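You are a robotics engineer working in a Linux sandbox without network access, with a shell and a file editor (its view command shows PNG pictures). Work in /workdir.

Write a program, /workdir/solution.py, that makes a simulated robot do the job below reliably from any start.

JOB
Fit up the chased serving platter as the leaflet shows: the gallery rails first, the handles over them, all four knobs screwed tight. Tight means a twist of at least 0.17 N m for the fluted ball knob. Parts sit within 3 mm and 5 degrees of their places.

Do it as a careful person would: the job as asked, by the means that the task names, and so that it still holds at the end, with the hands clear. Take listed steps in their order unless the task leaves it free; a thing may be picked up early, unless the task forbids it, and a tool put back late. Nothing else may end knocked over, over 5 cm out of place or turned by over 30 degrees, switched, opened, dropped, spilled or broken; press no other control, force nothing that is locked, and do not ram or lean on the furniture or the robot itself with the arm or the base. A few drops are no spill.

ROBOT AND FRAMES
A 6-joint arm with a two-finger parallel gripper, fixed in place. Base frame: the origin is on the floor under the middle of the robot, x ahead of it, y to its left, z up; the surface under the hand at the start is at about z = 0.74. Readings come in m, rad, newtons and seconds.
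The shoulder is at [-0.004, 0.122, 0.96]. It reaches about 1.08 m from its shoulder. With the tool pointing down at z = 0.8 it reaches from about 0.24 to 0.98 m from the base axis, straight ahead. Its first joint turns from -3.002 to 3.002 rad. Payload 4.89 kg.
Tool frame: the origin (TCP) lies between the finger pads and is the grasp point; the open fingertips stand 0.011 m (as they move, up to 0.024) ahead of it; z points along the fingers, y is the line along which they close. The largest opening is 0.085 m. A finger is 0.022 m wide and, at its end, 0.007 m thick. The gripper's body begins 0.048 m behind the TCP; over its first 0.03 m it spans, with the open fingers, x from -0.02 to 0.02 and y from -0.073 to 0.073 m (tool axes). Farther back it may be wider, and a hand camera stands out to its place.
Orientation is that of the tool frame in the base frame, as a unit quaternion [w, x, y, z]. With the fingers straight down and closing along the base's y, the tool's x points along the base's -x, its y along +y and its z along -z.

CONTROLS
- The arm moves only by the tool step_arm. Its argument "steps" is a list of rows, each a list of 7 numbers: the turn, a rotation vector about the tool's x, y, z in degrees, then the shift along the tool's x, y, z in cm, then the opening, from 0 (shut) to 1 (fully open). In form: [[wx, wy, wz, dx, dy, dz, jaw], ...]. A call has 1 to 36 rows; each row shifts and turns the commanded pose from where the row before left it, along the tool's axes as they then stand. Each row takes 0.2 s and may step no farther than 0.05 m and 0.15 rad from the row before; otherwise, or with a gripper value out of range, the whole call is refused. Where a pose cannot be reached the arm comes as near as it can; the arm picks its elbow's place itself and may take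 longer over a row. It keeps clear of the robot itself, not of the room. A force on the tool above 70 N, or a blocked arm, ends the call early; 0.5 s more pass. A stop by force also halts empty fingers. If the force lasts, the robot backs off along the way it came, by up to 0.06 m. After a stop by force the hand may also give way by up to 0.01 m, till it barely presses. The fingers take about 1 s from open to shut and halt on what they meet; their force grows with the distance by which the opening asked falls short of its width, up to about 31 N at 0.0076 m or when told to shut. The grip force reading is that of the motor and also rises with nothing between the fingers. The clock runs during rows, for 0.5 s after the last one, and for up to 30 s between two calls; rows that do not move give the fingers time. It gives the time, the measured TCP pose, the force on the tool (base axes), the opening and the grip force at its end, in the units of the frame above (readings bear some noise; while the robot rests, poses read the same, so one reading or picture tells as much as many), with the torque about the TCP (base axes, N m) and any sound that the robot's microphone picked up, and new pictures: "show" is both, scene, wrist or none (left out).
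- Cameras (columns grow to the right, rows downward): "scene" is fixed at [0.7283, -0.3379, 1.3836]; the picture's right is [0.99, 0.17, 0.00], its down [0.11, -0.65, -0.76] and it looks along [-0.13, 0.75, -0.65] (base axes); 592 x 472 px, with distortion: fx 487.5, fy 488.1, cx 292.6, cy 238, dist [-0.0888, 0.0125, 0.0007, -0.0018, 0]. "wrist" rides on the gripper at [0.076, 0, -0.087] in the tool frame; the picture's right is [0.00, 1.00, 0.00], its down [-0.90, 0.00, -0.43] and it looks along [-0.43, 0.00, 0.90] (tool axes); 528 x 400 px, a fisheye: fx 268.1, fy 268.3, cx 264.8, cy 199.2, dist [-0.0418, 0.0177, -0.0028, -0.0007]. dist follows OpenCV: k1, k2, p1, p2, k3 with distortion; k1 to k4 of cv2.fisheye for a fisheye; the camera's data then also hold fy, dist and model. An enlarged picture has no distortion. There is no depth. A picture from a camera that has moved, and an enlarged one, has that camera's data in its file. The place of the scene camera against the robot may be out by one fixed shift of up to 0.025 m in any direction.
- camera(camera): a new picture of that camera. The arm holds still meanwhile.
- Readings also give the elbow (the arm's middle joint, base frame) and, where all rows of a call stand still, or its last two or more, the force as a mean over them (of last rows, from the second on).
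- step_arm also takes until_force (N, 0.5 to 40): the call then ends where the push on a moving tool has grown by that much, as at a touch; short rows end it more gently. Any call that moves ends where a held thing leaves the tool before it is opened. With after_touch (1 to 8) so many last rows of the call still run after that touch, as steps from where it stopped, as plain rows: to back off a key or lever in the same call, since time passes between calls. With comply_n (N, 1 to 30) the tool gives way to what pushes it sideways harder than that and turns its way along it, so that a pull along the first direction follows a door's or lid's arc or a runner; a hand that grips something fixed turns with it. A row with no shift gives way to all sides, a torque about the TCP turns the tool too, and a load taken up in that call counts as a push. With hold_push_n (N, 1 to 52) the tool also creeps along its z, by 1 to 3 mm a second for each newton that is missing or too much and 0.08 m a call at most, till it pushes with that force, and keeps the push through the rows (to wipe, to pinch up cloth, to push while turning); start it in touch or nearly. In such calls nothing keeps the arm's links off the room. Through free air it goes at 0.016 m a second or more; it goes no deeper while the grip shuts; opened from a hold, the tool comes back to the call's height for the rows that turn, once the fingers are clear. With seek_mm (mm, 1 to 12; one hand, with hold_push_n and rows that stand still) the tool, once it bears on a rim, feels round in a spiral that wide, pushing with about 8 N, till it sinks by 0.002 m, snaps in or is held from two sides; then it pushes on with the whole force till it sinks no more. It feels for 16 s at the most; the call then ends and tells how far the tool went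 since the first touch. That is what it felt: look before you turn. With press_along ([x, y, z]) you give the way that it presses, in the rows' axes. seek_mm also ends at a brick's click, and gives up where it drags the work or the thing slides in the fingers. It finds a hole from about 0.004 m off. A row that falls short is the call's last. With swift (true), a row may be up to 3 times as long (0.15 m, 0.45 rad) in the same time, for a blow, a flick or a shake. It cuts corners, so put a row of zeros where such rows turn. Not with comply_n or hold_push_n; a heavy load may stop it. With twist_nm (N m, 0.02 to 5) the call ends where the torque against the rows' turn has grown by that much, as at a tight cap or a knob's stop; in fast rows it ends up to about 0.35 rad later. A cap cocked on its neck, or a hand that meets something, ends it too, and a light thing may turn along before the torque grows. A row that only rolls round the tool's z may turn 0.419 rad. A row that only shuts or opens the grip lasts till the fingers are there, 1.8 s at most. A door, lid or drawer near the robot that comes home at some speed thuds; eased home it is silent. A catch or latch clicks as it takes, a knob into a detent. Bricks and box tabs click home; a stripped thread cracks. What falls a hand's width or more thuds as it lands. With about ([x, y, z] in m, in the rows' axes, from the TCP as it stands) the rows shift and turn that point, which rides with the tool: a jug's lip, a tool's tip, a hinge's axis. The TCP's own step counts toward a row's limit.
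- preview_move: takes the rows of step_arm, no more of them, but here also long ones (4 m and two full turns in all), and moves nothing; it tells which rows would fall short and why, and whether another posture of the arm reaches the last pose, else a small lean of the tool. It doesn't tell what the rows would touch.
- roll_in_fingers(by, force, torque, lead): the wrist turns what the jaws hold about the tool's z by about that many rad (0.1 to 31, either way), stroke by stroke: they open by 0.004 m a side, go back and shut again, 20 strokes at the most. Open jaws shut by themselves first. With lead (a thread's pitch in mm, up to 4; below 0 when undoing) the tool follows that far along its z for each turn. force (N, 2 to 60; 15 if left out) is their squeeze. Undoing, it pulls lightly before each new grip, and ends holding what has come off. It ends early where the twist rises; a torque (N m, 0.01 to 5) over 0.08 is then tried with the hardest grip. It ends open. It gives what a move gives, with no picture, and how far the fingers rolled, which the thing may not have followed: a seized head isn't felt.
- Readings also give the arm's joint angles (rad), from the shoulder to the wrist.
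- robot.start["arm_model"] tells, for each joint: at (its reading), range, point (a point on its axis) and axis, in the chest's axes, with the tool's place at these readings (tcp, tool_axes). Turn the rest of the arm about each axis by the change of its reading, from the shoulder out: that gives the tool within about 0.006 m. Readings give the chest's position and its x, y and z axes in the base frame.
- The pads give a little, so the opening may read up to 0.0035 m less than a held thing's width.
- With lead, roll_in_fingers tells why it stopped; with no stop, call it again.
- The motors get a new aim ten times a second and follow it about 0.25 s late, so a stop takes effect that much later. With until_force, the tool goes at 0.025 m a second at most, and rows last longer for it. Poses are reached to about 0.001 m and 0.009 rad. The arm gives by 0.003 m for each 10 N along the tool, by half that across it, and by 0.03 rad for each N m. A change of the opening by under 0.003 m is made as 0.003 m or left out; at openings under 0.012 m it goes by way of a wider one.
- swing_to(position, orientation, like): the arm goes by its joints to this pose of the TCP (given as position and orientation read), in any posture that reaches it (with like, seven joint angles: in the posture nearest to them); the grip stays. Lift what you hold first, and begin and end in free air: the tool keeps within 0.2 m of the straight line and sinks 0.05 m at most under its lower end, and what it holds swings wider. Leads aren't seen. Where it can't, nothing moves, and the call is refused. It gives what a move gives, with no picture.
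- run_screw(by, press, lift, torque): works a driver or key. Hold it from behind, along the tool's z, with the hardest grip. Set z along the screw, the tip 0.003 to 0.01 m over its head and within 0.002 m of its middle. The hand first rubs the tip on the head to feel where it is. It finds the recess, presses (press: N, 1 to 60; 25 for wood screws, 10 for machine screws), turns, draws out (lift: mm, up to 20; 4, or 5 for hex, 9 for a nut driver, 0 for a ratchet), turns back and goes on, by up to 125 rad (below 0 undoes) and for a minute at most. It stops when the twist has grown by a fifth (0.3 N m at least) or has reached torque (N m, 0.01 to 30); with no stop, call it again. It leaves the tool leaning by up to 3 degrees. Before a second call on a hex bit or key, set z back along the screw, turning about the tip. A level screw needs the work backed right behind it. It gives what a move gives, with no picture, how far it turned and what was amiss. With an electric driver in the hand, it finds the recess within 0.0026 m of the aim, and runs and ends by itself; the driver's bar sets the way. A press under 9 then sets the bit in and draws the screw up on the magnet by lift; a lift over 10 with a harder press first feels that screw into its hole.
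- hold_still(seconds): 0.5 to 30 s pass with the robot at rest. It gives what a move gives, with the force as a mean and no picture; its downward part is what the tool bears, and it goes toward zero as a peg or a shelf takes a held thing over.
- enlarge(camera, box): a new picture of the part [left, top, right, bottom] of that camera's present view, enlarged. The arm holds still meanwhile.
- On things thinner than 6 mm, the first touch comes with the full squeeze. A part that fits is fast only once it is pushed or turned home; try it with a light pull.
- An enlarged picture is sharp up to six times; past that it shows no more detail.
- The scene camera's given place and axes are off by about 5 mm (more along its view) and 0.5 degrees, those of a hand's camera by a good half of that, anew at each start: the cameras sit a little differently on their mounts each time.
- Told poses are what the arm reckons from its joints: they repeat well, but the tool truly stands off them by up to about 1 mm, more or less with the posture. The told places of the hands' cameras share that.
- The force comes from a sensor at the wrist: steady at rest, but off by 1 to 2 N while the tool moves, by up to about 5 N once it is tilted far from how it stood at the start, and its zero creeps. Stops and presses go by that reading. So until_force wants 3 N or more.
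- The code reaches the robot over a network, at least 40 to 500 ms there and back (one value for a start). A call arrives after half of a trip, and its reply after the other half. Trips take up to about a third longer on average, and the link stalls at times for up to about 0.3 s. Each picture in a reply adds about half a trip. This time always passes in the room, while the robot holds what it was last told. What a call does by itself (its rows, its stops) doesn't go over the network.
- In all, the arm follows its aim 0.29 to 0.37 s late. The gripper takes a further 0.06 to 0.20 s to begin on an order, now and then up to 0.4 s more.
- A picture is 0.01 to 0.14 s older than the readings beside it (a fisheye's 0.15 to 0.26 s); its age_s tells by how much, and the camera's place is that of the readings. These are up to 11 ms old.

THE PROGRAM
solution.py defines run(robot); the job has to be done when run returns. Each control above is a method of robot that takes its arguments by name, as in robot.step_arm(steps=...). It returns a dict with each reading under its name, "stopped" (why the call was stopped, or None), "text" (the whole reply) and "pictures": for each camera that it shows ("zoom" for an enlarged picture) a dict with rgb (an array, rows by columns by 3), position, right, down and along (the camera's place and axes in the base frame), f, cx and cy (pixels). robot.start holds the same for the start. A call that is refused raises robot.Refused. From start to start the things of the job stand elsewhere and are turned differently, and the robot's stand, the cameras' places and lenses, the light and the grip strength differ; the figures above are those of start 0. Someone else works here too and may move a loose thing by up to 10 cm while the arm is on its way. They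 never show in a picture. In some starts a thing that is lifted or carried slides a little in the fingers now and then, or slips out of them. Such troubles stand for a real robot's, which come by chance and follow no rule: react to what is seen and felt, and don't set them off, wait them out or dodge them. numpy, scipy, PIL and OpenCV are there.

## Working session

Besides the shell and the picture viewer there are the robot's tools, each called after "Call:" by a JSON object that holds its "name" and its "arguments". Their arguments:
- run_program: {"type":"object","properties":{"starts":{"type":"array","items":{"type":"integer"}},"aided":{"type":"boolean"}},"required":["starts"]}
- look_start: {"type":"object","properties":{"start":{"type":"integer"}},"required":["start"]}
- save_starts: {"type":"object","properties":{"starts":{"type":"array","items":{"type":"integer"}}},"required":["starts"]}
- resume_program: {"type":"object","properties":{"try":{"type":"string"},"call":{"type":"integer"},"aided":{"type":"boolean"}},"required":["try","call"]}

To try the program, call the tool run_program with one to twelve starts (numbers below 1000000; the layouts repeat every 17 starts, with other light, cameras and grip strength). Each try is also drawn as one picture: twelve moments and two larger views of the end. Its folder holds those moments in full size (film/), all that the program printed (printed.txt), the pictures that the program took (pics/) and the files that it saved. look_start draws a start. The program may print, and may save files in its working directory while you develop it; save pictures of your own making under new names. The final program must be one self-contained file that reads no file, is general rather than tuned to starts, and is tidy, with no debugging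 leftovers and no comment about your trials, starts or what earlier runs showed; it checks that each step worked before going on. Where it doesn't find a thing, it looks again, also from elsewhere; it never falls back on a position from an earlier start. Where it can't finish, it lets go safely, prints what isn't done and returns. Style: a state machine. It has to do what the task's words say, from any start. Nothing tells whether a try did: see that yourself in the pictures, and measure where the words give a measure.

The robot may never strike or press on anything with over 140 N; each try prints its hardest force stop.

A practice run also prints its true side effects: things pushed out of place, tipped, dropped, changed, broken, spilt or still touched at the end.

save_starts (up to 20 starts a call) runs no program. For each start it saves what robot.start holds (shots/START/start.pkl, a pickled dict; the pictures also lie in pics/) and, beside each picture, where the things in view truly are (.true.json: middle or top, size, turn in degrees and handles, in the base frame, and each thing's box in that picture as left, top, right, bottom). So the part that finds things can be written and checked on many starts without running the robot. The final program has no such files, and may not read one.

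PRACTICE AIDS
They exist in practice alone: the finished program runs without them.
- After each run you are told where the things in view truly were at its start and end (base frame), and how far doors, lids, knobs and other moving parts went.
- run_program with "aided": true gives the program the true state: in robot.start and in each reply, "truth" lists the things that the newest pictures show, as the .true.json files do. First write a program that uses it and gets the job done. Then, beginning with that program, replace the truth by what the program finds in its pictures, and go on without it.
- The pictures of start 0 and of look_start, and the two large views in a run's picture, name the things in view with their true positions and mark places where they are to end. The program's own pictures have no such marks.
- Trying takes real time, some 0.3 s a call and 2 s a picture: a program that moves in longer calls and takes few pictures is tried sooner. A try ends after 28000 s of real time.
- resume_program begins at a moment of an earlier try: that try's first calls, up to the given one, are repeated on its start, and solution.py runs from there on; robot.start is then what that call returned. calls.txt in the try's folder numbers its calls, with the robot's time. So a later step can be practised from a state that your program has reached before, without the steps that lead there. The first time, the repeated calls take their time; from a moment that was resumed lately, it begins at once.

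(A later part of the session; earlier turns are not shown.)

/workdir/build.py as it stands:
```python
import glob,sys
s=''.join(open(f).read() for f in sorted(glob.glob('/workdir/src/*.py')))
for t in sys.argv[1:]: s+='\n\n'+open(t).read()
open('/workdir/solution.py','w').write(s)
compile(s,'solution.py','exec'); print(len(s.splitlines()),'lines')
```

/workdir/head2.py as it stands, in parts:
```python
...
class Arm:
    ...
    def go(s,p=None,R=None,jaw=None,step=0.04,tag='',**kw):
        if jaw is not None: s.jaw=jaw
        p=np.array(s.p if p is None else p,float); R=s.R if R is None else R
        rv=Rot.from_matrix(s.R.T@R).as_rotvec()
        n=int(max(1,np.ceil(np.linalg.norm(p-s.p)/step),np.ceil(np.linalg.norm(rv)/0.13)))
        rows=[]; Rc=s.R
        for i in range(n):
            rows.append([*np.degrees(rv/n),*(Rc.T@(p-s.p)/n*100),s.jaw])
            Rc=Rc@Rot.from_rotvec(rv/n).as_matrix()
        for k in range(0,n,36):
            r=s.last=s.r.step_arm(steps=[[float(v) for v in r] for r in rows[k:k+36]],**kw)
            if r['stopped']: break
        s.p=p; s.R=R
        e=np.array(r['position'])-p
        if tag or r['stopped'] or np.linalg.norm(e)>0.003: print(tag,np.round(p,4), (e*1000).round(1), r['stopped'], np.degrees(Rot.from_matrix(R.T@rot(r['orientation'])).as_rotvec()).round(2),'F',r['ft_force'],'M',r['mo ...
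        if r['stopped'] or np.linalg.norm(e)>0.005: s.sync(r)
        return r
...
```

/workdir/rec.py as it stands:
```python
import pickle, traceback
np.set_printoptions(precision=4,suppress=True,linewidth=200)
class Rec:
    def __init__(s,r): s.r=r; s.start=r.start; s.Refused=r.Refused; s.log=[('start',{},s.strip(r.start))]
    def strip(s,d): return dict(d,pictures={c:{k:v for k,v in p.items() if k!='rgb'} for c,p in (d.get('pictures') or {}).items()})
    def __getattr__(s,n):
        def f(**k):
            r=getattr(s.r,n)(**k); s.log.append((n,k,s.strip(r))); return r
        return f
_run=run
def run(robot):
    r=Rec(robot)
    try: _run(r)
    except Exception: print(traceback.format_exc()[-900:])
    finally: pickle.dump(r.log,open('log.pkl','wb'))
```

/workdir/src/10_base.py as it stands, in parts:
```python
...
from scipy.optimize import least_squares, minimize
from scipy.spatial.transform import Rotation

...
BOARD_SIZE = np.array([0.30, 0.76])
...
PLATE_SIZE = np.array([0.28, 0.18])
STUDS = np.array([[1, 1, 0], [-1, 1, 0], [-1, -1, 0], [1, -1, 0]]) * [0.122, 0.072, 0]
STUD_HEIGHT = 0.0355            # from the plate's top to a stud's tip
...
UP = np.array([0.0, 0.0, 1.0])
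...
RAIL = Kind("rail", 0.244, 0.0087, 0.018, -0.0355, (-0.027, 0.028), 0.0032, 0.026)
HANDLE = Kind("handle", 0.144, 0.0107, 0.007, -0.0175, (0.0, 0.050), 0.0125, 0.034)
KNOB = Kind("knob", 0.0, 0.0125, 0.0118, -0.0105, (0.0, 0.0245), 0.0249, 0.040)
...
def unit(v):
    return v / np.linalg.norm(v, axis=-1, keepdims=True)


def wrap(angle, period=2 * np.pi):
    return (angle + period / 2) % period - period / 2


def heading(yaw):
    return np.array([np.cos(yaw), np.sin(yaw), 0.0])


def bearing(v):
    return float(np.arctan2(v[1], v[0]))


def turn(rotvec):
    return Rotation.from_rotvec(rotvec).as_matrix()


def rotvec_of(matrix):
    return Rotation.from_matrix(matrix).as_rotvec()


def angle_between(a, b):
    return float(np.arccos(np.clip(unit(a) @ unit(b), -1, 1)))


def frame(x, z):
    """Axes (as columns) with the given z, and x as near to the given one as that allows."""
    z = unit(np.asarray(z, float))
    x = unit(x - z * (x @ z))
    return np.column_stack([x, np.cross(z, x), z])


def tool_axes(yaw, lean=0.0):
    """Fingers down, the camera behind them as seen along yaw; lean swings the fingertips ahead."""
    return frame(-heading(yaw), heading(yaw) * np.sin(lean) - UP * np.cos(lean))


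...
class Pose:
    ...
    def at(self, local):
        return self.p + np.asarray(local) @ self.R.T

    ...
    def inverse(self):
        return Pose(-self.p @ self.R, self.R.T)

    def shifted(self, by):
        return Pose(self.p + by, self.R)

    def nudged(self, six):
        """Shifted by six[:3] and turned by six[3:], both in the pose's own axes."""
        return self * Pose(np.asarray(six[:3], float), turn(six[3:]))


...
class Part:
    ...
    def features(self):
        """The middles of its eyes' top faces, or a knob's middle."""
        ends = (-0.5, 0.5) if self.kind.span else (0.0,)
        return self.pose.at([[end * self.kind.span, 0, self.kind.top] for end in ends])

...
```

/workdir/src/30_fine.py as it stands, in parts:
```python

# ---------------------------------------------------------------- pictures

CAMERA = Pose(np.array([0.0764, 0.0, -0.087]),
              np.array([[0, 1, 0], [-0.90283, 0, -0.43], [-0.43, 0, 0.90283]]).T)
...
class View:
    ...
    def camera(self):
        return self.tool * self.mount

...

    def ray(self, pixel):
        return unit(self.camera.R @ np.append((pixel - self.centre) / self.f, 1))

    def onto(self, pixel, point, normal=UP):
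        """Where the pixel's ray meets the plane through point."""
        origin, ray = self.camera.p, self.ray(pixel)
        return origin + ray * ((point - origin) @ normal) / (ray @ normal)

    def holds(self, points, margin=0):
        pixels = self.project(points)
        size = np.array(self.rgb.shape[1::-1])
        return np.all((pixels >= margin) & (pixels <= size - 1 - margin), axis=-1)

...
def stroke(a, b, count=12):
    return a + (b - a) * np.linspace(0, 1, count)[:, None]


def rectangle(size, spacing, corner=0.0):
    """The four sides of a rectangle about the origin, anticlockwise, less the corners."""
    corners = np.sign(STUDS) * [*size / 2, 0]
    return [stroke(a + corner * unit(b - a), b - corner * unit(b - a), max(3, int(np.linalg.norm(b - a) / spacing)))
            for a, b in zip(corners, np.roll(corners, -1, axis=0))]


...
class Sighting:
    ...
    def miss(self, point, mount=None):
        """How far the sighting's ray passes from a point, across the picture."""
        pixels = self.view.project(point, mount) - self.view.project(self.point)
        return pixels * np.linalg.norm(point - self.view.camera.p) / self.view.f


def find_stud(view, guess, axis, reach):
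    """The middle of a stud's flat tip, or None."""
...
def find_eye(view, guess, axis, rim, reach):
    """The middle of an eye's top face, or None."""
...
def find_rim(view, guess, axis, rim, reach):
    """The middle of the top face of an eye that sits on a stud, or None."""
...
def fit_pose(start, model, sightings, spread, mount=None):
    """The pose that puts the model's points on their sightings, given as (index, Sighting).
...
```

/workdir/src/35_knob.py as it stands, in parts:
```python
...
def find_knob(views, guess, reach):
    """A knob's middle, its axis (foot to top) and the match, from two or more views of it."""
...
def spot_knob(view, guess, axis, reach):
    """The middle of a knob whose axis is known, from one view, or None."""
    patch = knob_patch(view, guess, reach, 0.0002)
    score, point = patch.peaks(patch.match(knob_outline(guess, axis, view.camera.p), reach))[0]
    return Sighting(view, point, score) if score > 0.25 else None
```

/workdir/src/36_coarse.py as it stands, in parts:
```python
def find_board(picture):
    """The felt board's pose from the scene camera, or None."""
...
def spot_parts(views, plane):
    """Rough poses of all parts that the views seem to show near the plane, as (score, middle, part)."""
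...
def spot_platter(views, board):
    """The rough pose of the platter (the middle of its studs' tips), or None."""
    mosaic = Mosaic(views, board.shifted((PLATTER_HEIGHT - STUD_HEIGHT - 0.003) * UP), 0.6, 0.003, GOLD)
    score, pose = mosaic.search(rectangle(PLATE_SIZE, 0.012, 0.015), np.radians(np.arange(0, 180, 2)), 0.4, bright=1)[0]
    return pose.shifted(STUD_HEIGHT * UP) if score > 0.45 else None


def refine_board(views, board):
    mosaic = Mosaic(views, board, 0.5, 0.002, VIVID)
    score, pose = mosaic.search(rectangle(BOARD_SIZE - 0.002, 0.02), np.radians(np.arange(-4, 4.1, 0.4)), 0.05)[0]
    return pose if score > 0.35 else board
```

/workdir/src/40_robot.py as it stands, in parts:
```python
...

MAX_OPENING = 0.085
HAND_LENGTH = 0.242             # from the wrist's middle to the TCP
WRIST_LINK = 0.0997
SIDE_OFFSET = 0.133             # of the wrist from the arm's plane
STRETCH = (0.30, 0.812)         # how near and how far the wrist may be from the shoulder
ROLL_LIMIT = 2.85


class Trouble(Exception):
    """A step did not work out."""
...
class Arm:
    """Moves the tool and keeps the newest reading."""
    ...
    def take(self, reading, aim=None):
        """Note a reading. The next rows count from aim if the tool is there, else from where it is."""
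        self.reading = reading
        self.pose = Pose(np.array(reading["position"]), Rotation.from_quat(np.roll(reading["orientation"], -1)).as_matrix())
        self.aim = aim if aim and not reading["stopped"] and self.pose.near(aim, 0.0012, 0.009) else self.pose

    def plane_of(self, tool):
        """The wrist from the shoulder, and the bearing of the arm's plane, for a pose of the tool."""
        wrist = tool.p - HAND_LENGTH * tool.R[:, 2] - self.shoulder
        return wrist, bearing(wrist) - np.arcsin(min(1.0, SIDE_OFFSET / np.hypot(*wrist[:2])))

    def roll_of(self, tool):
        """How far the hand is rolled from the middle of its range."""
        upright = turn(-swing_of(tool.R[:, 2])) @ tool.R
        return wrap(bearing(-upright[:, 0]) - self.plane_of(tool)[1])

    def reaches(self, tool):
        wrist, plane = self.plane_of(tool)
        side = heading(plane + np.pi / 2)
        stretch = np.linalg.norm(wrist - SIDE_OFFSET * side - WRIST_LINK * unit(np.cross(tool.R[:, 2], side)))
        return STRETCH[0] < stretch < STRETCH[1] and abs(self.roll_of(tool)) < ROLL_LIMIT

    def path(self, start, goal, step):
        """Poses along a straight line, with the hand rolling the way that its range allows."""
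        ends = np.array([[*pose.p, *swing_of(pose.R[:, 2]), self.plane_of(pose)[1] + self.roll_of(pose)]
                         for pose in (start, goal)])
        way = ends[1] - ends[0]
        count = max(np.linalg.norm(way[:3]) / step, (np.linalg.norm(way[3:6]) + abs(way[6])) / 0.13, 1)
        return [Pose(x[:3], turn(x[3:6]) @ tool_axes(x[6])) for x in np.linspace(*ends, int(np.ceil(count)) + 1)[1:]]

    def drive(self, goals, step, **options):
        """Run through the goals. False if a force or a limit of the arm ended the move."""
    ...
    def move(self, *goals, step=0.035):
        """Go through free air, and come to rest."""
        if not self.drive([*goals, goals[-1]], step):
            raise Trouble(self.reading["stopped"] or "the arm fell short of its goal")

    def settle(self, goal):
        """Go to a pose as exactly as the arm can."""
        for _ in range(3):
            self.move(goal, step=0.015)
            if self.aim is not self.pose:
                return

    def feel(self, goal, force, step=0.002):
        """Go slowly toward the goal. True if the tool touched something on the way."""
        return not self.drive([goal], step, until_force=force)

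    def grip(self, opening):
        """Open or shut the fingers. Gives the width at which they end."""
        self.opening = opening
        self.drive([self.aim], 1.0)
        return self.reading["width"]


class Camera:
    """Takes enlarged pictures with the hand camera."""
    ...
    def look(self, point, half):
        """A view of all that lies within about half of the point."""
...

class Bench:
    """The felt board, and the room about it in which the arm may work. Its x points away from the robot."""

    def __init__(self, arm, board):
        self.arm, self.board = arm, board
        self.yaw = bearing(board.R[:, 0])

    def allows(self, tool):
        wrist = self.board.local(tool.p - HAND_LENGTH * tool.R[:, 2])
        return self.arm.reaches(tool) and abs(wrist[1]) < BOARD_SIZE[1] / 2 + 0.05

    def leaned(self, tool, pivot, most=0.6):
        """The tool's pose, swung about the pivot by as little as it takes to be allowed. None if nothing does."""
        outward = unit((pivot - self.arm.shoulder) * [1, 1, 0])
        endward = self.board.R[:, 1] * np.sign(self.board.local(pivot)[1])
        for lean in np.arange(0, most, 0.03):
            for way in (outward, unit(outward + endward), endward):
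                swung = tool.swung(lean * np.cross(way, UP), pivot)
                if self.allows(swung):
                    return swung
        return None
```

```bash
cd /workdir && python3 - <<'EOF'
s=open('src/40_robot.py').read()
i=s.index("class Bench:")
s=s[:i]+'''def hand_boxes(opening):
    """The fingers, their links, the hand and its camera as boxes in the tool's axes: lower and upper corners."""
    half = opening / 2
    boxes = [([-0.011, half, 0.0], [0.011, half + 0.008, FINGERTIP]),
             ([-0.011, half, -0.02], [0.011, half + 0.02, 0.002]),
             ([-0.02, half, -0.045], [0.02, half + 0.04, -0.02]),
             ([-0.03, 0.0, -0.09], [0.03, 0.07, -0.045]),
             ([-0.05, 0.0, -0.3], [0.05, 0.05, -0.09]),
             ([0.04, 0.0, -0.12], [0.105, 0.02, -0.07])]
    return np.array(boxes).transpose(1, 0, 2)


def clearance(tool, opening, obstacles):
    """How far the hand keeps from the obstacles' points."""
    local = tool.local(obstacles)[:, None]
    local[..., 1] = np.abs(local[..., 1])
    lower, upper = hand_boxes(opening)
    return float(np.linalg.norm(np.maximum(0, np.maximum(lower - local, local - upper)), axis=-1).min())


class Bench:
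    """The felt board, and the room about it in which the arm works. Its x points away from the robot."""

    def __init__(self, arm, board):
        self.arm, self.board = arm, board

    @property
    def yaw(self):
        return bearing(self.board.R[:, 0])

    def allows(self, tool):
        """Whether the arm reaches the pose with its wrist clear of the table, the leaflet and the walls."""
        wrist = self.board.local(self.arm.wrist_of(tool))
        return (self.arm.reaches(tool) and np.abs(wrist[:, 1]).max() < BOARD_SIZE[1] / 2 + 0.05
                and wrist[:, 2].min() > 0.08 and np.all(wrist[:, 0] < 0.08 + 0.6 * wrist[:, 2]))

    def leaned(self, tool, pivot):
        """The tool's pose, swung about the pivot by as little as it takes to be allowed. None if nothing does."""
        outward = unit((pivot - self.arm.shoulder) * [1, 1, 0])
        endward = self.board.R[:, 1] * np.sign(self.board.local(pivot)[1])
        for lean in np.arange(0, 0.65, 0.03):
            for way in (outward, unit(outward + endward), endward, self.board.R[:, 0]):
                swung = tool.swung(lean * np.cross(way, UP), pivot)
                if self.allows(swung):
                    return swung
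        return None

    def easy_yaw(self, yaw, point):
        """Of a yaw and its opposite, the one that rolls the hand less at that point."""
        plane = self.arm.plane_of(Pose(point, tool_axes(0)))
        return plane + wrap(yaw - plane, np.pi)

    def above(self, tool, hang=FINGERTIP):
        """The pose over this one at which all that reaches hang below the TCP clears the things on the board."""
        raised = tool.shifted(UP * max(0.0, self.board.p[2] + HEADROOM + hang - tool.p[2]))
        return self.leaned(raised, raised.p) or raised

    def travel(self, goal, hang=FINGERTIP, bulky=False):
        """Go up and across to the pose above the goal. A bulky load is turned over the middle of the board."""
        way = [self.above(self.arm.aim, hang), self.above(goal, hang)]
        if bulky:
            between = self.arm.path(*way, 0.01)
            middle = between[len(between) // 2]
            way.insert(1, middle.shifted(-self.board.R[:, 0] * max(0.0, self.board.local(middle.p)[0])))
        self.arm.move(*way)

    def stand(self, target, yaw, height, back, side=0.0, orbit=0.0):
        """Bring the camera to a place from which it sees the target, behind and beside it as seen along yaw."""
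        axes = tool_axes(yaw)
        eye = target + height * UP - back * heading(yaw) + side * heading(yaw + np.pi / 2)
        tool = self.leaned(Pose(eye - axes @ CAMERA.p, axes).swung(orbit * heading(yaw), target), target)
        if tool:
            self.travel(tool)
        return tool is not None
'''
s=s.replace('''    def plane_of(self, tool):
        """The wrist from the shoulder, and the bearing of the arm's plane, for a pose of the tool."""
        wrist = tool.p - HAND_LENGTH * tool.R[:, 2] - self.shoulder
        return wrist, bearing(wrist) - np.arcsin(min(1.0, SIDE_OFFSET / np.hypot(*wrist[:2])))
''','''    def plane_of(self, tool):
        """The bearing of the arm's plane for a pose of the tool."""
        wrist = tool.p - HAND_LENGTH * tool.R[:, 2] - self.shoulder
        return bearing(wrist) - np.arcsin(min(1.0, SIDE_OFFSET / np.hypot(*wrist[:2])))

    def wrist_of(self, tool):
        """The wrist's three joints for a pose of the tool, from the hand to the forearm."""
        side = heading(self.plane_of(tool) + np.pi / 2)
        links = [HAND_LENGTH * tool.R[:, 2], WRIST_LINK * unit(np.cross(tool.R[:, 2], side)), SIDE_OFFSET * side]
        return tool.p - np.cumsum(links, axis=0)
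''')
s=s.replace('''        wrist, plane = self.plane_of(tool)
        side = heading(plane + np.pi / 2)
        stretch = np.linalg.norm(wrist - SIDE_OFFSET * side - WRIST_LINK * unit(np.cross(tool.R[:, 2], side)))
''','''        stretch = np.linalg.norm(self.wrist_of(tool)[-1] - self.shoulder)
''')
s=s.replace("self.plane_of(tool)[1]","self.plane_of(tool)").replace("self.plane_of(pose)[1]","self.plane_of(pose)")
s=s.replace("MAX_OPENING = 0.085\n","MAX_OPENING = 0.085\nFINGERTIP = 0.024               # ahead of the TCP, with the fingers shut\n")
s=s.replace("ROLL_LIMIT = 2.85\n","ROLL_LIMIT = 2.85\nHEADROOM = 0.095                # nothing on the board stands higher than this\n")
open('src/40_robot.py','w').write(s)
EOF
cat > src/50_inspect.py <<'EOF'


# ---------------------------------------------------------------- finding and measuring

ANYHOW = (0.03, 0.03, 0.02, 0.1, 0.1, 0.3)      # how far a pose may be off: shifts, then turns
BARELY = (0.002, 0.002, 0.0002, 0.001, 0.001, 0.004)


class Inspector:
    """Takes the hand camera to where it can see, and makes poses of what it sees."""

    def __init__(self, robot, arm, bench):
        self.arm, self.bench, self.camera = arm, bench, Camera(robot, arm)
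        self.surveys = 0

    def survey(self):
        """Look the whole work place over, each time from other places. Gives the platter's and the parts' rough poses."""
        rows, columns = (((-0.11, 0.13), np.linspace(-0.39, 0.39, 4)),
                         ((-0.13, 0.06, 0.24), np.linspace(-0.48, 0.48, 5)))[self.surveys % 2]
        views = []
        for k, row in enumerate(rows):
            for column in columns[::(-1) ** k]:
                target = self.bench.board.at([row, column, 0])
                if self.bench.stand(target, self.bench.yaw, 0.33, 0.04):
                    views.append(self.camera.look(target, 0.17))
        self.surveys += 1
        board = self.bench.board = refine_board(views, self.bench.board)
        return spot_platter(views, board), spot_parts(views, board.shifted(0.01 * UP))

    def platter(self, guess, knobbed):
        """The platter's exact pose, from its studs and the knobs that are on. None if it is not there.

        The first time, more views are taken, and they also tell how the camera sits on the hand.
        """
        first = self.camera.mount is CAMERA
        model = STUDS + np.outer(knobbed, UP) * (KNOB.seat + KNOB.top)
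        yaw = self.arm.plane_of(Pose(guess.p, tool_axes(0)))
        views = []
        for roll, orbit in [(0, 0.3), (0, -0.3)] + first * [(2.1, 0), (0, 0), (-2.1, 0)]:
            if self.bench.stand(guess.p, yaw + roll, 0.3, 0.055, orbit=orbit):
                views += [(k, self.camera.look(guess.at(model[k]), 0.03)) for k in range(4)]
        pose = guess
        for reach in (0.016, 0.003):
            seen = [(k, (spot_knob if knobbed[k] else find_stud)(view, pose.at(model[k]), pose.R[:, 2], reach))
                    for k, view in views]
            pose, mount, kept = fit_pose(pose, model, [entry for entry in seen if entry[1]], ANYHOW, CAMERA if first else None)
            for _, view in views:
                view.mount = mount or view.mount
        trace("platter", len(kept), len(views), pose.p, np.degrees(rotvec_of(pose.R)), mount and mount.p - CAMERA.p)  #dbg
        if len(kept) < 0.6 * len(views) or len({k for k, _ in kept}) < 3:
            return None
        self.camera.mount = mount or self.camera.mount
        return pose

    def platter_from_here(self, platter, studs):
        """The platter's pose, trued up by those of the studs that show from here. None if it has been moved."""
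        seen = [(k, find_stud(self.camera.look(platter.at(STUDS[k]), 0.015), platter.at(STUDS[k]), platter.R[:, 2], 0.005))
                for k in studs]
        pose, _, kept = fit_pose(platter, STUDS, [entry for entry in seen if entry[1]], BARELY)
        trace("check", len(kept), len(studs), [s and round(s.score, 2) for _, s in seen], 1e3 * (pose.p - platter.p), np.degrees(rotvec_of(platter.R.T @ pose.R)))  #dbg
        return pose if len(kept) == len(studs) else None

    def part(self, guess, on_studs=False):
        """A part's exact pose, or None if it is not about where it is thought to be."""
        return self.knob(guess) if guess.kind is KNOB else self.bar(guess, on_studs)

    def bar(self, guess, on_studs):
        kind, middle = guess.kind, guess.features.mean(0)
        yaw = self.bench.easy_yaw(bearing(guess.pose.R[:, 0]), middle)
        axis = guess.pose.R[:, 2] if on_studs else UP
        start = Pose(middle - kind.top * axis, frame(guess.pose.R[:, 0], axis))
        model = start.local(Part(kind, start).features)
        seen = []
        for side in (0.05, -0.05):
            if self.bench.stand(middle, yaw, 0.12 + 0.6 * kind.span, kind.span / 2 - 0.03, side):
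                for k, eye in enumerate(start.at(model)):
                    view = self.camera.look(eye, 0.03)
                    seen.append((k, find_rim(view, eye, axis, kind.rim, 0.01) if on_studs
                                 else find_eye(view, eye, axis, kind.rim, 0.016)))
        pose, _, kept = fit_pose(start, model, [entry for entry in seen if entry[1]], (0.03, 0.03, 0.02, 1e-4, 0.2, 0.3))
        trace(kind.name, len(kept), [s and (round(s.score, 2), round(s.sunk, 2)) for _, s in seen], pose.p, 1e3 * (pose.p - start.p))  #dbg
        if len(kept) < 3:
            return None
        if kind is RAIL and np.mean([sighting.sunk for _, sighting in kept]) > 0.075:
            pose = pose.nudged([0, 0, kind.top, np.pi, 0, 0])
        return Part(kind, pose)

    def knob(self, guess):
        middle = guess.features[0]
        yaw = self.arm.plane_of(Pose(middle, tool_axes(0)))
        views = [self.camera.look(middle, 0.032) for back, side in ((0.07, 0.06), (-0.01, 0), (0.07, -0.06))
                 if self.bench.stand(middle, yaw, 0.2, back, side)]
        if len(views) < 2:
            return None
        middle, axis, score = find_knob(views, middle, 0.016)
        trace("knob", round(score, 2), middle, axis, 1e3 * (middle - guess.features[0]))  #dbg
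        if score < 0.35:
            return None
        axis = UP if angle_between(axis, UP) < 0.6 else axis
        return Part(KNOB, Pose(middle - KNOB.top * axis, frame(np.array([0.6, 0.8, 0.01]), axis)))

    def glimpse(self, part, reach):
        """Sight a knob, or the eye of a bar that is nearest the camera. Gives where it should be, and the sighting."""
        point = max(part.features, key=lambda feature: self.arm.pose.local(feature)[0])
        view, axis = self.camera.look(point, part.kind.rim + reach), part.pose.R[:, 2]
        if part.kind is KNOB:
            return point, spot_knob(view, point, axis, reach)
        return point, find_eye(view, point, axis * np.sign(axis[2]), part.kind.rim, reach)

    def still_there(self, part):
        point, sighting = self.glimpse(part, 0.008)
        trace("still", sighting and (round(sighting.score, 2), 1e3 * sighting.miss(point)))  #dbg
        return sighting is not None and np.linalg.norm(sighting.miss(point)) < 0.002

    def in_hand(self, kind, held):
        """How the part really lies in the fingers, or None if it lies too badly to be fitted."""
        part = Part(kind, self.arm.pose * held)
        point, sighting = self.glimpse(part, 0.012)
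        if sighting is None:
            trace("in hand: not seen")  #dbg
            return None
        tool = sighting.view.tool
        expected = self.arm.pose.local(point)
        if kind is KNOB:
            seen = tool.local(sighting.view.onto(sighting.point, tool.at(expected), tool.R[:, 2]))
        else:
            seen = tool.local(sighting.point)
        slid = seen - expected
        trace("in hand", round(sighting.score, 2), 1e3 * slid, self.arm.reading["width"])  #dbg
        if np.linalg.norm(slid) > (0.002 if kind is KNOB else 0.008):
            return None
        return held.shifted(slid * [1, 0, 0])
EOF
python3 - <<'EOF'
s=open('/workdir/src/30_fine.py').read()
i=s.index("    def ray(self, pixel):"); j=s.index("    def holds(")
s=s[:i]+'''    def onto(self, point, origin, normal):
        """Where the ray through a point meets a plane."""
        eye = self.camera.p
        return eye + (point - eye) * ((origin - eye) @ normal) / ((point - eye) @ normal)

'''+s[j:]
open('/workdir/src/30_fine.py','w').write(s)
EOF
cat > src/60_job.py <<'EOF'


# ---------------------------------------------------------------- the job

TIGHT = 0.27                    # N m with which the knobs are pulled up
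PITCH = 0.00125                 # how far a knob travels in one turn
LEAD_IN = 0.003                 # how far a knob drops over its stud before the thread takes


@dataclass
class Seat:
    """Where a part belongs, in the platter's axes, and on which studs."""
    kind: Kind
    studs: tuple
    filled: bool = False

    def pose(self, platter):
        tips = STUDS[list(self.studs)]
        along = tips[-1] - tips[0] if self.kind.span else np.array([1.0, 0, 0])
        return platter * Pose(tips.mean(0) + self.kind.seat * UP, frame(along, UP))


class State(Enum):
    BEGIN = auto()
    SURVEY = auto()
    CHOOSE = auto()
    LOCATE = auto()
    GRASP = auto()
    PUT_DOWN = auto()
    ALIGN = auto()
    SLIP_ON = auto()
    SCREW_ON = auto()
    INSPECT = auto()
    RECOVER = auto()
    FINISH = auto()


class Job:
    """The state machine. Each state is the method of its name, and gives the next state."""

    def __init__(self, robot):
        self.robot, self.arm = robot, Arm(robot)
        self.bench = self.inspector = self.platter = None
        self.seats = ([Seat(RAIL, (0, 1)), Seat(RAIL, (2, 3)), Seat(HANDLE, (1, 2)), Seat(HANDLE, (3, 0))]
                      + [Seat(KNOB, (k,)) for k in range(4)])
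        self.loose = []         # (score, part) of what the last survey showed and has not been taken up yet
        self.seat = None        # the seat in work
        self.part = None        # the part for it
        self.held = None        # that part's pose in the tool's axes, while it is in the fingers
        self.visits = Counter()

    def run(self):
        state = State.BEGIN
        while state is not State.FINISH and self.visits[state] < 14:
            self.visits[state] += 1
            trace("==", state.name, self.arm.reading["clock"], len(self.robot.log))  #dbg
            try:
                state = getattr(self, state.name.lower())()
            except (Trouble, self.robot.Refused) as trouble:  #dbg
                trace("TROUBLE", trouble, self.arm.pose.p)  #dbg
                state = State.RECOVER
        self.finish()

    # ------------------------------------------------------------ helpers

    @property
    def hang(self):
        return max(FINGERTIP, self.part.kind.hold[1]) if self.held else FINGERTIP

    def holding(self):
        return self.held is not None and self.arm.reading["width"] > 0.5 * self.part.kind.width

    def obstacles(self):
        """Points on all that is known to stand about, but for the part in work."""
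        x, y = np.meshgrid(*(np.linspace(-size / 2, size / 2, 20) for size in PLATE_SIZE))
        points = [self.platter.at(np.column_stack([x.ravel(), y.ravel(), 0 * x.ravel() - STUD_HEIGHT]))]
        points += [self.platter.at(stroke(tip, tip - STUD_HEIGHT * UP, 5)) for tip in STUDS]
        points += [Part(seat.kind, seat.pose(self.platter)).points() for seat in self.seats if seat.filled]
        points += [part.points() for score, part in self.loose if score > 0.5]
        return np.vstack(points)

    def on_platter(self, part):
        """Whether a rough sighting is just of something that is fitted already."""
        fitted = [Part(seat.kind, seat.pose(self.platter)) for seat in self.seats if seat.filled]
        return any(other.kind is part.kind and np.linalg.norm((other.pose.p - part.pose.p)[:2]) < 0.03 for other in fitted)

    def let_go(self, by=0.012):
        """Open the fingers a little and draw them off along their length."""
        self.held = None
        self.arm.grip(min(MAX_OPENING, self.arm.reading["width"] + by))
        self.arm.move(self.arm.aim.nudged([0, 0, -0.03, 0, 0, 0]), step=0.01)

    def grips_for(self, part):
        """Poses of the tool that take the part: squarely if it stands, else so that it can be stood up."""
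        kind, up = part.kind, part.pose.R[:, 2]
        if kind is KNOB and part.tilt > 0.6:
            tcp = part.features[0]
            return [Pose(tcp, tool_axes(bearing(-up) + skew, 0.2)).nudged([0, 0, -0.0135, 0, 0, 0])
                    for skew in (0, 0.3, -0.3)]
        if kind is KNOB:
            return [Pose(part.pose.p + kind.hold[1] * UP, tool_axes(yaw)) for yaw in np.arange(24) * np.pi / 12]
        stance = part.pose if part.tilt < 0.8 else part.pose.nudged([0, 0, kind.top, np.pi, 0, 0])
        return [stance.nudged([0, 0, 0, 0, 0, yaw]) * Pose(np.array([kind.hold[0], 0, kind.hold[1]]), tool_axes(0))
                for yaw in (0, np.pi)]

    def plan_grip(self):
        """The pose and opening that take the part with the most room, the least lean and the least roll."""
        part, options = self.part, []
        obstacles = self.obstacles()
        if part.features[:, 2].min() - part.kind.top < self.bench.board.p[2] - 0.004:
            obstacles = np.vstack([obstacles] + [self.bench.board.at(line) for inset in (0, 0.02, 0.04)
                                                 for line in rectangle(BOARD_SIZE - inset, 0.008)])
        for square in self.grips_for(part):
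            tool = self.bench.leaned(square, square.at([0, 0, 0.012]))
            for opening in (part.kind.opening, part.kind.width + 0.009) if tool else ():
                room = min(0.008, clearance(tool, opening, obstacles))
                merit = room + 0.1 * opening - 0.02 * angle_between(tool.R[:, 2], square.R[:, 2])
                options.append((merit - 0.0003 * abs(self.arm.roll_of(tool)), tool, opening, tool.near(square, 1, 1e-3)))
        if not options:
            raise Trouble(f"a {part.kind.name} is out of reach")
        return max(options, key=lambda option: option[0])[1:]

    def plan_rest(self):
        """A pose of the tool that sets the held part down on free felt, as upright as the hand can turn it."""
        kind, up = self.part.kind, self.held.R[:, 2]
        inverted = up[2] > 0.9
        way = unit(np.array([0, 1, 0]) if inverted else up * [1, 1, 0] + 1e-9)
        tilt = min(angle_between(up, -UP), 0.35 if way[0] < -0.4 else 1.08 if kind is KNOB else 0.96)
        level = Pose(np.zeros(3), tool_axes(0) @ turn(tilt * np.cross(-UP, way)).T)
        points = Part(kind, level * self.held).points()
        level = level.shifted(-np.append(points[:, :2].mean(0), points[:, 2].min()))
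        points += level.p
        obstacles, board = self.obstacles(), self.bench.board
        ground = cKDTree(obstacles[:, :2])
        options = []
        for yaw in np.arange(24) * np.pi / 12:
            for x in np.linspace(-0.1, 0.1, 5):
                for y in np.linspace(-0.33, 0.33, 23):
                    spot = board * Pose(np.array([x, y, 0]), turn(yaw * UP))
                    edge = (BOARD_SIZE / 2 - np.abs(board.local(spot.at(points))[:, :2])).min()
                    room = min(3 * edge, ground.query(spot.at(points[::4])[:, :2])[0].min() - 0.01)
                    tool = spot * level
                    if room > 0.005 and self.bench.allows(tool) and self.arm.reaches(Pose(spot.p + 0.2 * UP, tool_axes(self.bench.yaw))):
                        room = min(0.05, room, 2 * clearance(tool, kind.opening, obstacles))
                        options.append((room - 0.02 * np.linalg.norm(tool.p - self.arm.pose.p)
                                        - 0.002 * abs(self.arm.roll_of(tool)), tool))
        if not options:
            raise Trouble("there is no free place on the felt")
        return max(options, key=lambda option: option[0])[1]

    def tool_at_seat(self):
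        """The pose of the tool with the held part on its seat, the way round that is easiest for the arm."""
        seat = self.seat.pose(self.platter)
        yaws = np.arange(24) * np.pi / 12 if self.seat.kind is KNOB else (0, np.pi)
        tools = [seat.nudged([0, 0, 0, 0, 0, yaw]) * self.held.inverse() for yaw in yaws]
        return min(tools, key=lambda tool: abs(self.arm.roll_of(tool)))

    # ------------------------------------------------------------ states

    def begin(self):
        """Find the board, and come in over it at the height at which the hand starts."""
        picture = self.robot.start["pictures"]["scene"] if self.visits[State.BEGIN] == 1 \
            else self.robot.camera(camera="scene")["pictures"]["scene"]
        board = find_board(picture)
        if board is None:
            return State.BEGIN
        self.bench = Bench(self.arm, board)
        self.inspector = Inspector(self.robot, self.arm, self.bench)
        self.arm.move(Pose(board.at([-0.1, 0, self.arm.pose.p[2] - board.p[2]]), self.arm.pose.R))
        return State.SURVEY

    def survey(self):
        """Find the platter and the loose parts."""
        self.arm.grip(MAX_OPENING)
        guess, found = self.inspector.survey()
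        if guess and self.platter and guess.R[:, 0] @ self.platter.R[:, 0] < 0:
            guess = guess.nudged([0, 0, 0, 0, 0, np.pi])
        platter = guess and self.inspector.platter(guess, [seat.filled for seat in self.seats[4:]])
        if platter is None:
            return State.SURVEY
        self.platter = platter
        self.loose = [(score, part) for score, _, part in found if not self.on_platter(part)]
        trace([(p.kind.name[0], round(s, 2), p.pose.p[:2].round(3).tolist()) for s, p in self.loose])  #dbg
        return State.CHOOSE

    def choose(self):
        """Take the next empty seat, in the leaflet's order, and the likeliest part for it."""
        self.seat = next((seat for seat in self.seats if not seat.filled), None)
        if self.seat is None:
            return State.FINISH
        fitting = [k for k, (_, part) in enumerate(self.loose) if part.kind is self.seat.kind]
        if not fitting:
            return State.SURVEY
        self.part = self.loose.pop(max(fitting, key=lambda k: self.loose[k][0]))[1]
        return State.LOCATE

    def locate(self):
        """Measure the part from close by."""
        self.arm.grip(MAX_OPENING)
        self.part = self.inspector.part(self.part)
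        return State.GRASP if self.part else State.CHOOSE

    def grasp(self):
        """Take the part and lift it."""
        arm, part = self.arm, self.part
        tool, opening, square = self.plan_grip()
        arm.opening = opening
        self.bench.travel(tool)
        if not self.inspector.still_there(part):
            return State.LOCATE
        arm.move(tool.nudged([0, 0, -0.045, 0, 0, 0]))
        if arm.feel(tool, 6, step=0.004):
            trace("touched on the way down", 1e3 * tool.local(arm.pose.p), arm.reading["ft_force"])  #dbg
            if tool.local(arm.pose.p)[2] < -0.009:
                arm.move(self.bench.above(arm.aim))
                return State.LOCATE
            arm.move(arm.aim.nudged([0, 0, -0.0015, 0, 0, 0]))
        held = arm.pose.inverse() * part.pose
        width = arm.grip(0.0)
        trace("grip", width, arm.reading["finger_force"], arm.reading["ft_force"], held.p * 1e3)  #dbg
        if width < 0.5 * part.kind.width:
            raise Trouble(f"the fingers missed the {part.kind.name}")
        self.held = held.shifted([0, -held.p[1] if square and part.tilt < 0.6 else 0, 0])
        arm.move(arm.aim.shifted(0.02 * UP), self.bench.above(arm.aim, self.hang), step=0.015)
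        steady = part.kind is not KNOB or part.pose.p[2] > self.bench.board.p[2] - 0.003
        return State.ALIGN if square and steady and part.tilt < 0.6 else State.PUT_DOWN

    def put_down(self):
        """Set the held part down on the felt, turned toward upright, to take it up anew."""
        arm, kind = self.arm, self.part.kind
        tool = self.plan_rest()
        trace("rest", self.bench.board.local(tool.p), tool.R[:, 2], arm.roll_of(tool))  #dbg
        self.bench.travel(tool, self.hang, kind is not KNOB)
        arm.move(tool.shifted(0.02 * UP), step=0.02)
        touched = arm.feel(tool.shifted(-0.006 * UP), 4)
        trace("down", touched, 1e3 * (arm.pose.p - tool.p), arm.reading["ft_force"])  #dbg
        pose = arm.pose * self.held
        self.let_go(0.008)
        self.part = Part(kind, Pose(pose.p, frame(pose.R[:, 0] + 0.01, UP)))
        return State.LOCATE

    def align(self):
        """Carry the part over its seat, and measure both again."""
        arm, kind = self.arm, self.seat.kind
        tool = self.tool_at_seat()
        near = max(self.seat.studs, key=lambda k: tool.local(self.platter.at(STUDS[k]))[0])
        studs, aside = [near], np.zeros(3)
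        if kind is not KNOB:
            inward = np.sign(tool.local(self.platter.p)[1])
            aside = np.array([-0.05 if kind is HANDLE else 0, 0.035 * inward, 0])
            studs = self.seat.studs if kind is HANDLE else [near, 3 - near]
        self.bench.travel(tool.shifted(tool.R @ aside), self.hang, kind is not KNOB)
        platter = self.inspector.platter_from_here(self.platter, studs)
        held = self.inspector.in_hand(kind, self.held)
        if platter is None or held is None:
            return State.PUT_DOWN
        self.platter, self.held = platter, held
        entry = self.tool_at_seat().shifted((0.005 - kind.seat) * platter.R[:, 2])
        arm.move(self.bench.above(entry, self.hang))
        arm.settle(entry)
        trace("entry", 1e3 * (arm.pose.p - entry.p), np.degrees(rotvec_of(entry.R.T @ arm.pose.R)), arm.reading["ft_force"])  #dbg
        return State.SCREW_ON if kind is KNOB else State.SLIP_ON

    def height_over_seat(self):
        return self.seat.pose(self.platter).local(self.arm.pose.at(self.held.p))[2]

    def slip_on(self):
        """Lower a rail or a handle over its two studs."""
        arm, axis = self.arm, self.platter.R[:, 2]
        for _ in range(3):
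            touched = arm.feel(arm.aim.shifted(-(self.height_over_seat() + 0.0015) * axis), 7)
            trace("slip", touched, 1e3 * self.height_over_seat(), arm.reading["ft_force"], arm.reading["moment"])  #dbg
            if self.height_over_seat() < 0.003:
                self.let_go()
                return State.INSPECT
        arm.move(arm.aim.shifted((0.01 - self.seat.kind.seat - self.height_over_seat()) * axis), step=0.004)
        return State.ALIGN

    def screw_on(self):
        """Set a knob on its stud and turn it till it is tight."""
        arm, axis = self.arm, self.platter.R[:, 2]
        touched = arm.feel(arm.aim.shifted(-0.011 * axis), 3.5, step=0.001)
        depth = -KNOB.seat - self.height_over_seat()
        trace("knob on", touched, 1e3 * depth, arm.reading["ft_force"])  #dbg
        if depth < LEAD_IN / 2:
            arm.move(arm.aim.shifted(0.01 * axis))
            return State.ALIGN
        start, rolled = arm.aim, 0.0
        self.held = None
        while rolled < 9 * 2 * np.pi:
            reply = self.robot.roll_in_fingers(by=7.0, force=15, torque=TIGHT, lead=1000 * PITCH)
            arm.take(reply)
            arm.opening = reply["width"]
            rolled += float(reply["fingers rolled"])
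            trace("roll", round(rolled, 1), reply["strokes"], 1e3 * start.local(arm.pose.p), round(np.degrees(angle_between(arm.pose.R[:, 2], -axis)), 1), round(arm.roll_of(arm.pose), 2), reply["stopped"], reply["text"].split("strokes:")[1][3:])  #dbg
            if "twist" in reply["text"]:
                break
            arm.settle(start.shifted(-axis * min(rolled / (2 * np.pi) * PITCH, -KNOB.seat - LEAD_IN)))
        self.let_go(0.003)
        return State.INSPECT

    def inspect(self):
        """Check that the part sits where it belongs."""
        self.arm.move(self.bench.above(self.arm.aim))
        self.arm.grip(MAX_OPENING)
        seated = Part(self.seat.kind, self.seat.pose(self.platter))
        self.part = self.inspector.part(seated, on_studs=True)
        if self.part is None:
            return State.SURVEY
        trace("seated?", 1e3 * (self.part.features - seated.features))  #dbg
        if np.abs(self.part.features - seated.features).max() > 0.0025:
            return State.SURVEY
        self.seat.filled = True
        self.visits.clear()
        return State.CHOOSE

    def recover(self):
        """After a stop, a slip or a miss: get clear, and start again from what is there."""
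        self.arm.drive([self.arm.aim], 1.0)
        if self.holding():
            return State.PUT_DOWN
        self.let_go()
        return State.SURVEY

    def finish(self):
        """Put down what is still held, take the hand away and tell what is not done."""
        if self.bench:
            self.bench.travel(Pose(self.bench.board.at([-0.1, 0, 0.25]), tool_axes(self.bench.yaw)))
        undone = Counter(seat.kind.name for seat in self.seats if not seat.filled)
        print("Not fitted: " + ", ".join(f"{count} x {name}" for name, count in undone.items()) if undone else "The platter is fitted up.")


def run(robot):
    Job(robot).run()
EOF
sed -i 's/^from scipy.spatial.transform import Rotation/from scipy.spatial import cKDTree\nfrom scipy.spatial.transform import Rotation/' src/10_base.py
cat >> rec.py <<'EOF'
_T=open('trace.txt','w')
def trace(*a):
    print(*[x.round(4) if isinstance(x,np.ndarray) and np.abs(x).max()<1.3 and x.shape==(3,) and x[2]>0.7 else x.round(2) if isinstance(x,np.ndarray) else round(float(x),4) if isinstance(x,float) else x for x in a],file=_T,flush=True)
EOF
python3 build.py rec.py; python3 -c "
import pickle
L=pickle.load(open('runs/009_start34/log.pkl','rb')); print(L[1][2].keys())"
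```

```text
1241 lines
dict_keys(['stopped', 'text', 'clock', 'position', 'orientation', 'ft_force', 'moment', 'width', 'finger_force', 'joint angles', 'elbow', "joints allow a turn about the tool's z of", 'chest position', 'chest axes', 'truth', 'pictures'])
```

Call:
{"name": "run_program", "arguments": {"starts": [39,41], "aided": true}}

```text
start 39: the program ran to its end; ended at 643 s after 404 calls; force stops 0; side effects: st handle1 is still touched; picture: runs/010_start39/film.png
truly, at the start (base frame, m): chased serving platter middle [0.58, 0.332, 0.775], turned -8.0 degrees; pierced gallery rail middle [0.414, 0.449, 0.759], turned 46.0 degrees; arched scroll handle middle [0.367, 0.494, 0.775], turned -44.0 degrees; pierced gallery rail middle [0.692, 0.176, 0.759], turned 46.0 degrees; arched scroll handle middle [0.689, 0.052, 0.775], turned 175.0 degrees; fluted ball knob middle [0.234, 0.455, 0.762], turned -9.0 degrees; fluted ball knob middle [0.293, 0.57, 0.762], turned 158.0 degrees; fluted ball knob middle [0.835, 0.074, 0.762], turned 31.0 degrees; fluted ball knob middle [0.895, 0.139, 0.762], turned 152.0 degrees
truly, at the end (base frame, m): chased serving platter middle [0.58, 0.334, 0.775], turned -8.0 degrees; pierced gallery rail middle [0.57, 0.263, 0.778], turned -9.0 degrees; arched scroll handle middle [0.703, 0.318, 0.803], turned -8.0 degrees; pierced gallery rail middle [0.59, 0.404, 0.768], turned -8.0 degrees; arched scroll handle middle [0.48, 0.24, 0.998], turned -42.0 degrees; fluted ball knob middle [0.234, 0.455, 0.762], turned -9.0 degrees; fluted ball knob middle [0.293, 0.57, 0.762], turned 158.0 degrees; fluted ball knob middle [0.835, 0.074, 0.762], turned 31.0 degrees; fluted ball knob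 middle [0.895, 0.139, 0.762], turned 152.0 degrees; green felt board middle [0.553, 0.312, 0.745], turned -44.0 degrees
Not fitted: 2 x handle, 4 x knob

start 41: the program ran to its end; ended at 2644 s after 734 calls; force stops 0; side effects: none; picture: runs/010_start41/film.png
truly, at the start (base frame, m): chased serving platter middle [0.608, 0.451, 0.775], turned -104.0 degrees; pierced gallery rail middle [0.43, 0.533, 0.759], turned 49.0 degrees; arched scroll handle middle [0.381, 0.575, 0.775], turned -41.0 degrees; pierced gallery rail middle [0.725, 0.278, 0.759], turned 49.0 degrees; arched scroll handle middle [0.916, 0.23, 0.775], turned -38.0 degrees; fluted ball knob middle [0.251, 0.526, 0.762], turned -20.0 degrees; fluted ball knob middle [0.415, 0.678, 0.762], turned -118.0 degrees; fluted ball knob middle [0.792, 0.109, 0.762], turned -112.0 degrees; fluted ball knob middle [0.773, 0.246, 0.762], turned 61.0 degrees; green felt board middle [0.578, 0.405, 0.745], turned -41.0 degrees
truly, at the end (base frame, m): chased serving platter middle [0.605, 0.453, 0.775], turned -103.0 degrees; pierced gallery rail middle [0.675, 0.437, 0.773], turned 77.0 degrees; arched scroll handle middle [0.577, 0.334, 0.807], turned -103.0 degrees; pierced gallery rail middle [0.535, 0.469, 0.773], turned 77.0 degrees; arched scroll handle middle [0.632, 0.572, 0.807], turned -103.0 degrees; fluted ball knob middle [0.507, 0.351, 0.801], turned -68.0 degrees; fluted ball knob middle [0.703, 0.555, 0.801], turned -34.0 degrees; fluted ball knob middle [0.563, 0.588, 0.801], turned -70.0 degrees; fluted ball knob middle [0.648, 0.318, 0.801], turned 60.0 degrees; green felt board middle [0.577, 0.405, 0.745], turned -41.0 degrees
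The platter is fitted up.
```

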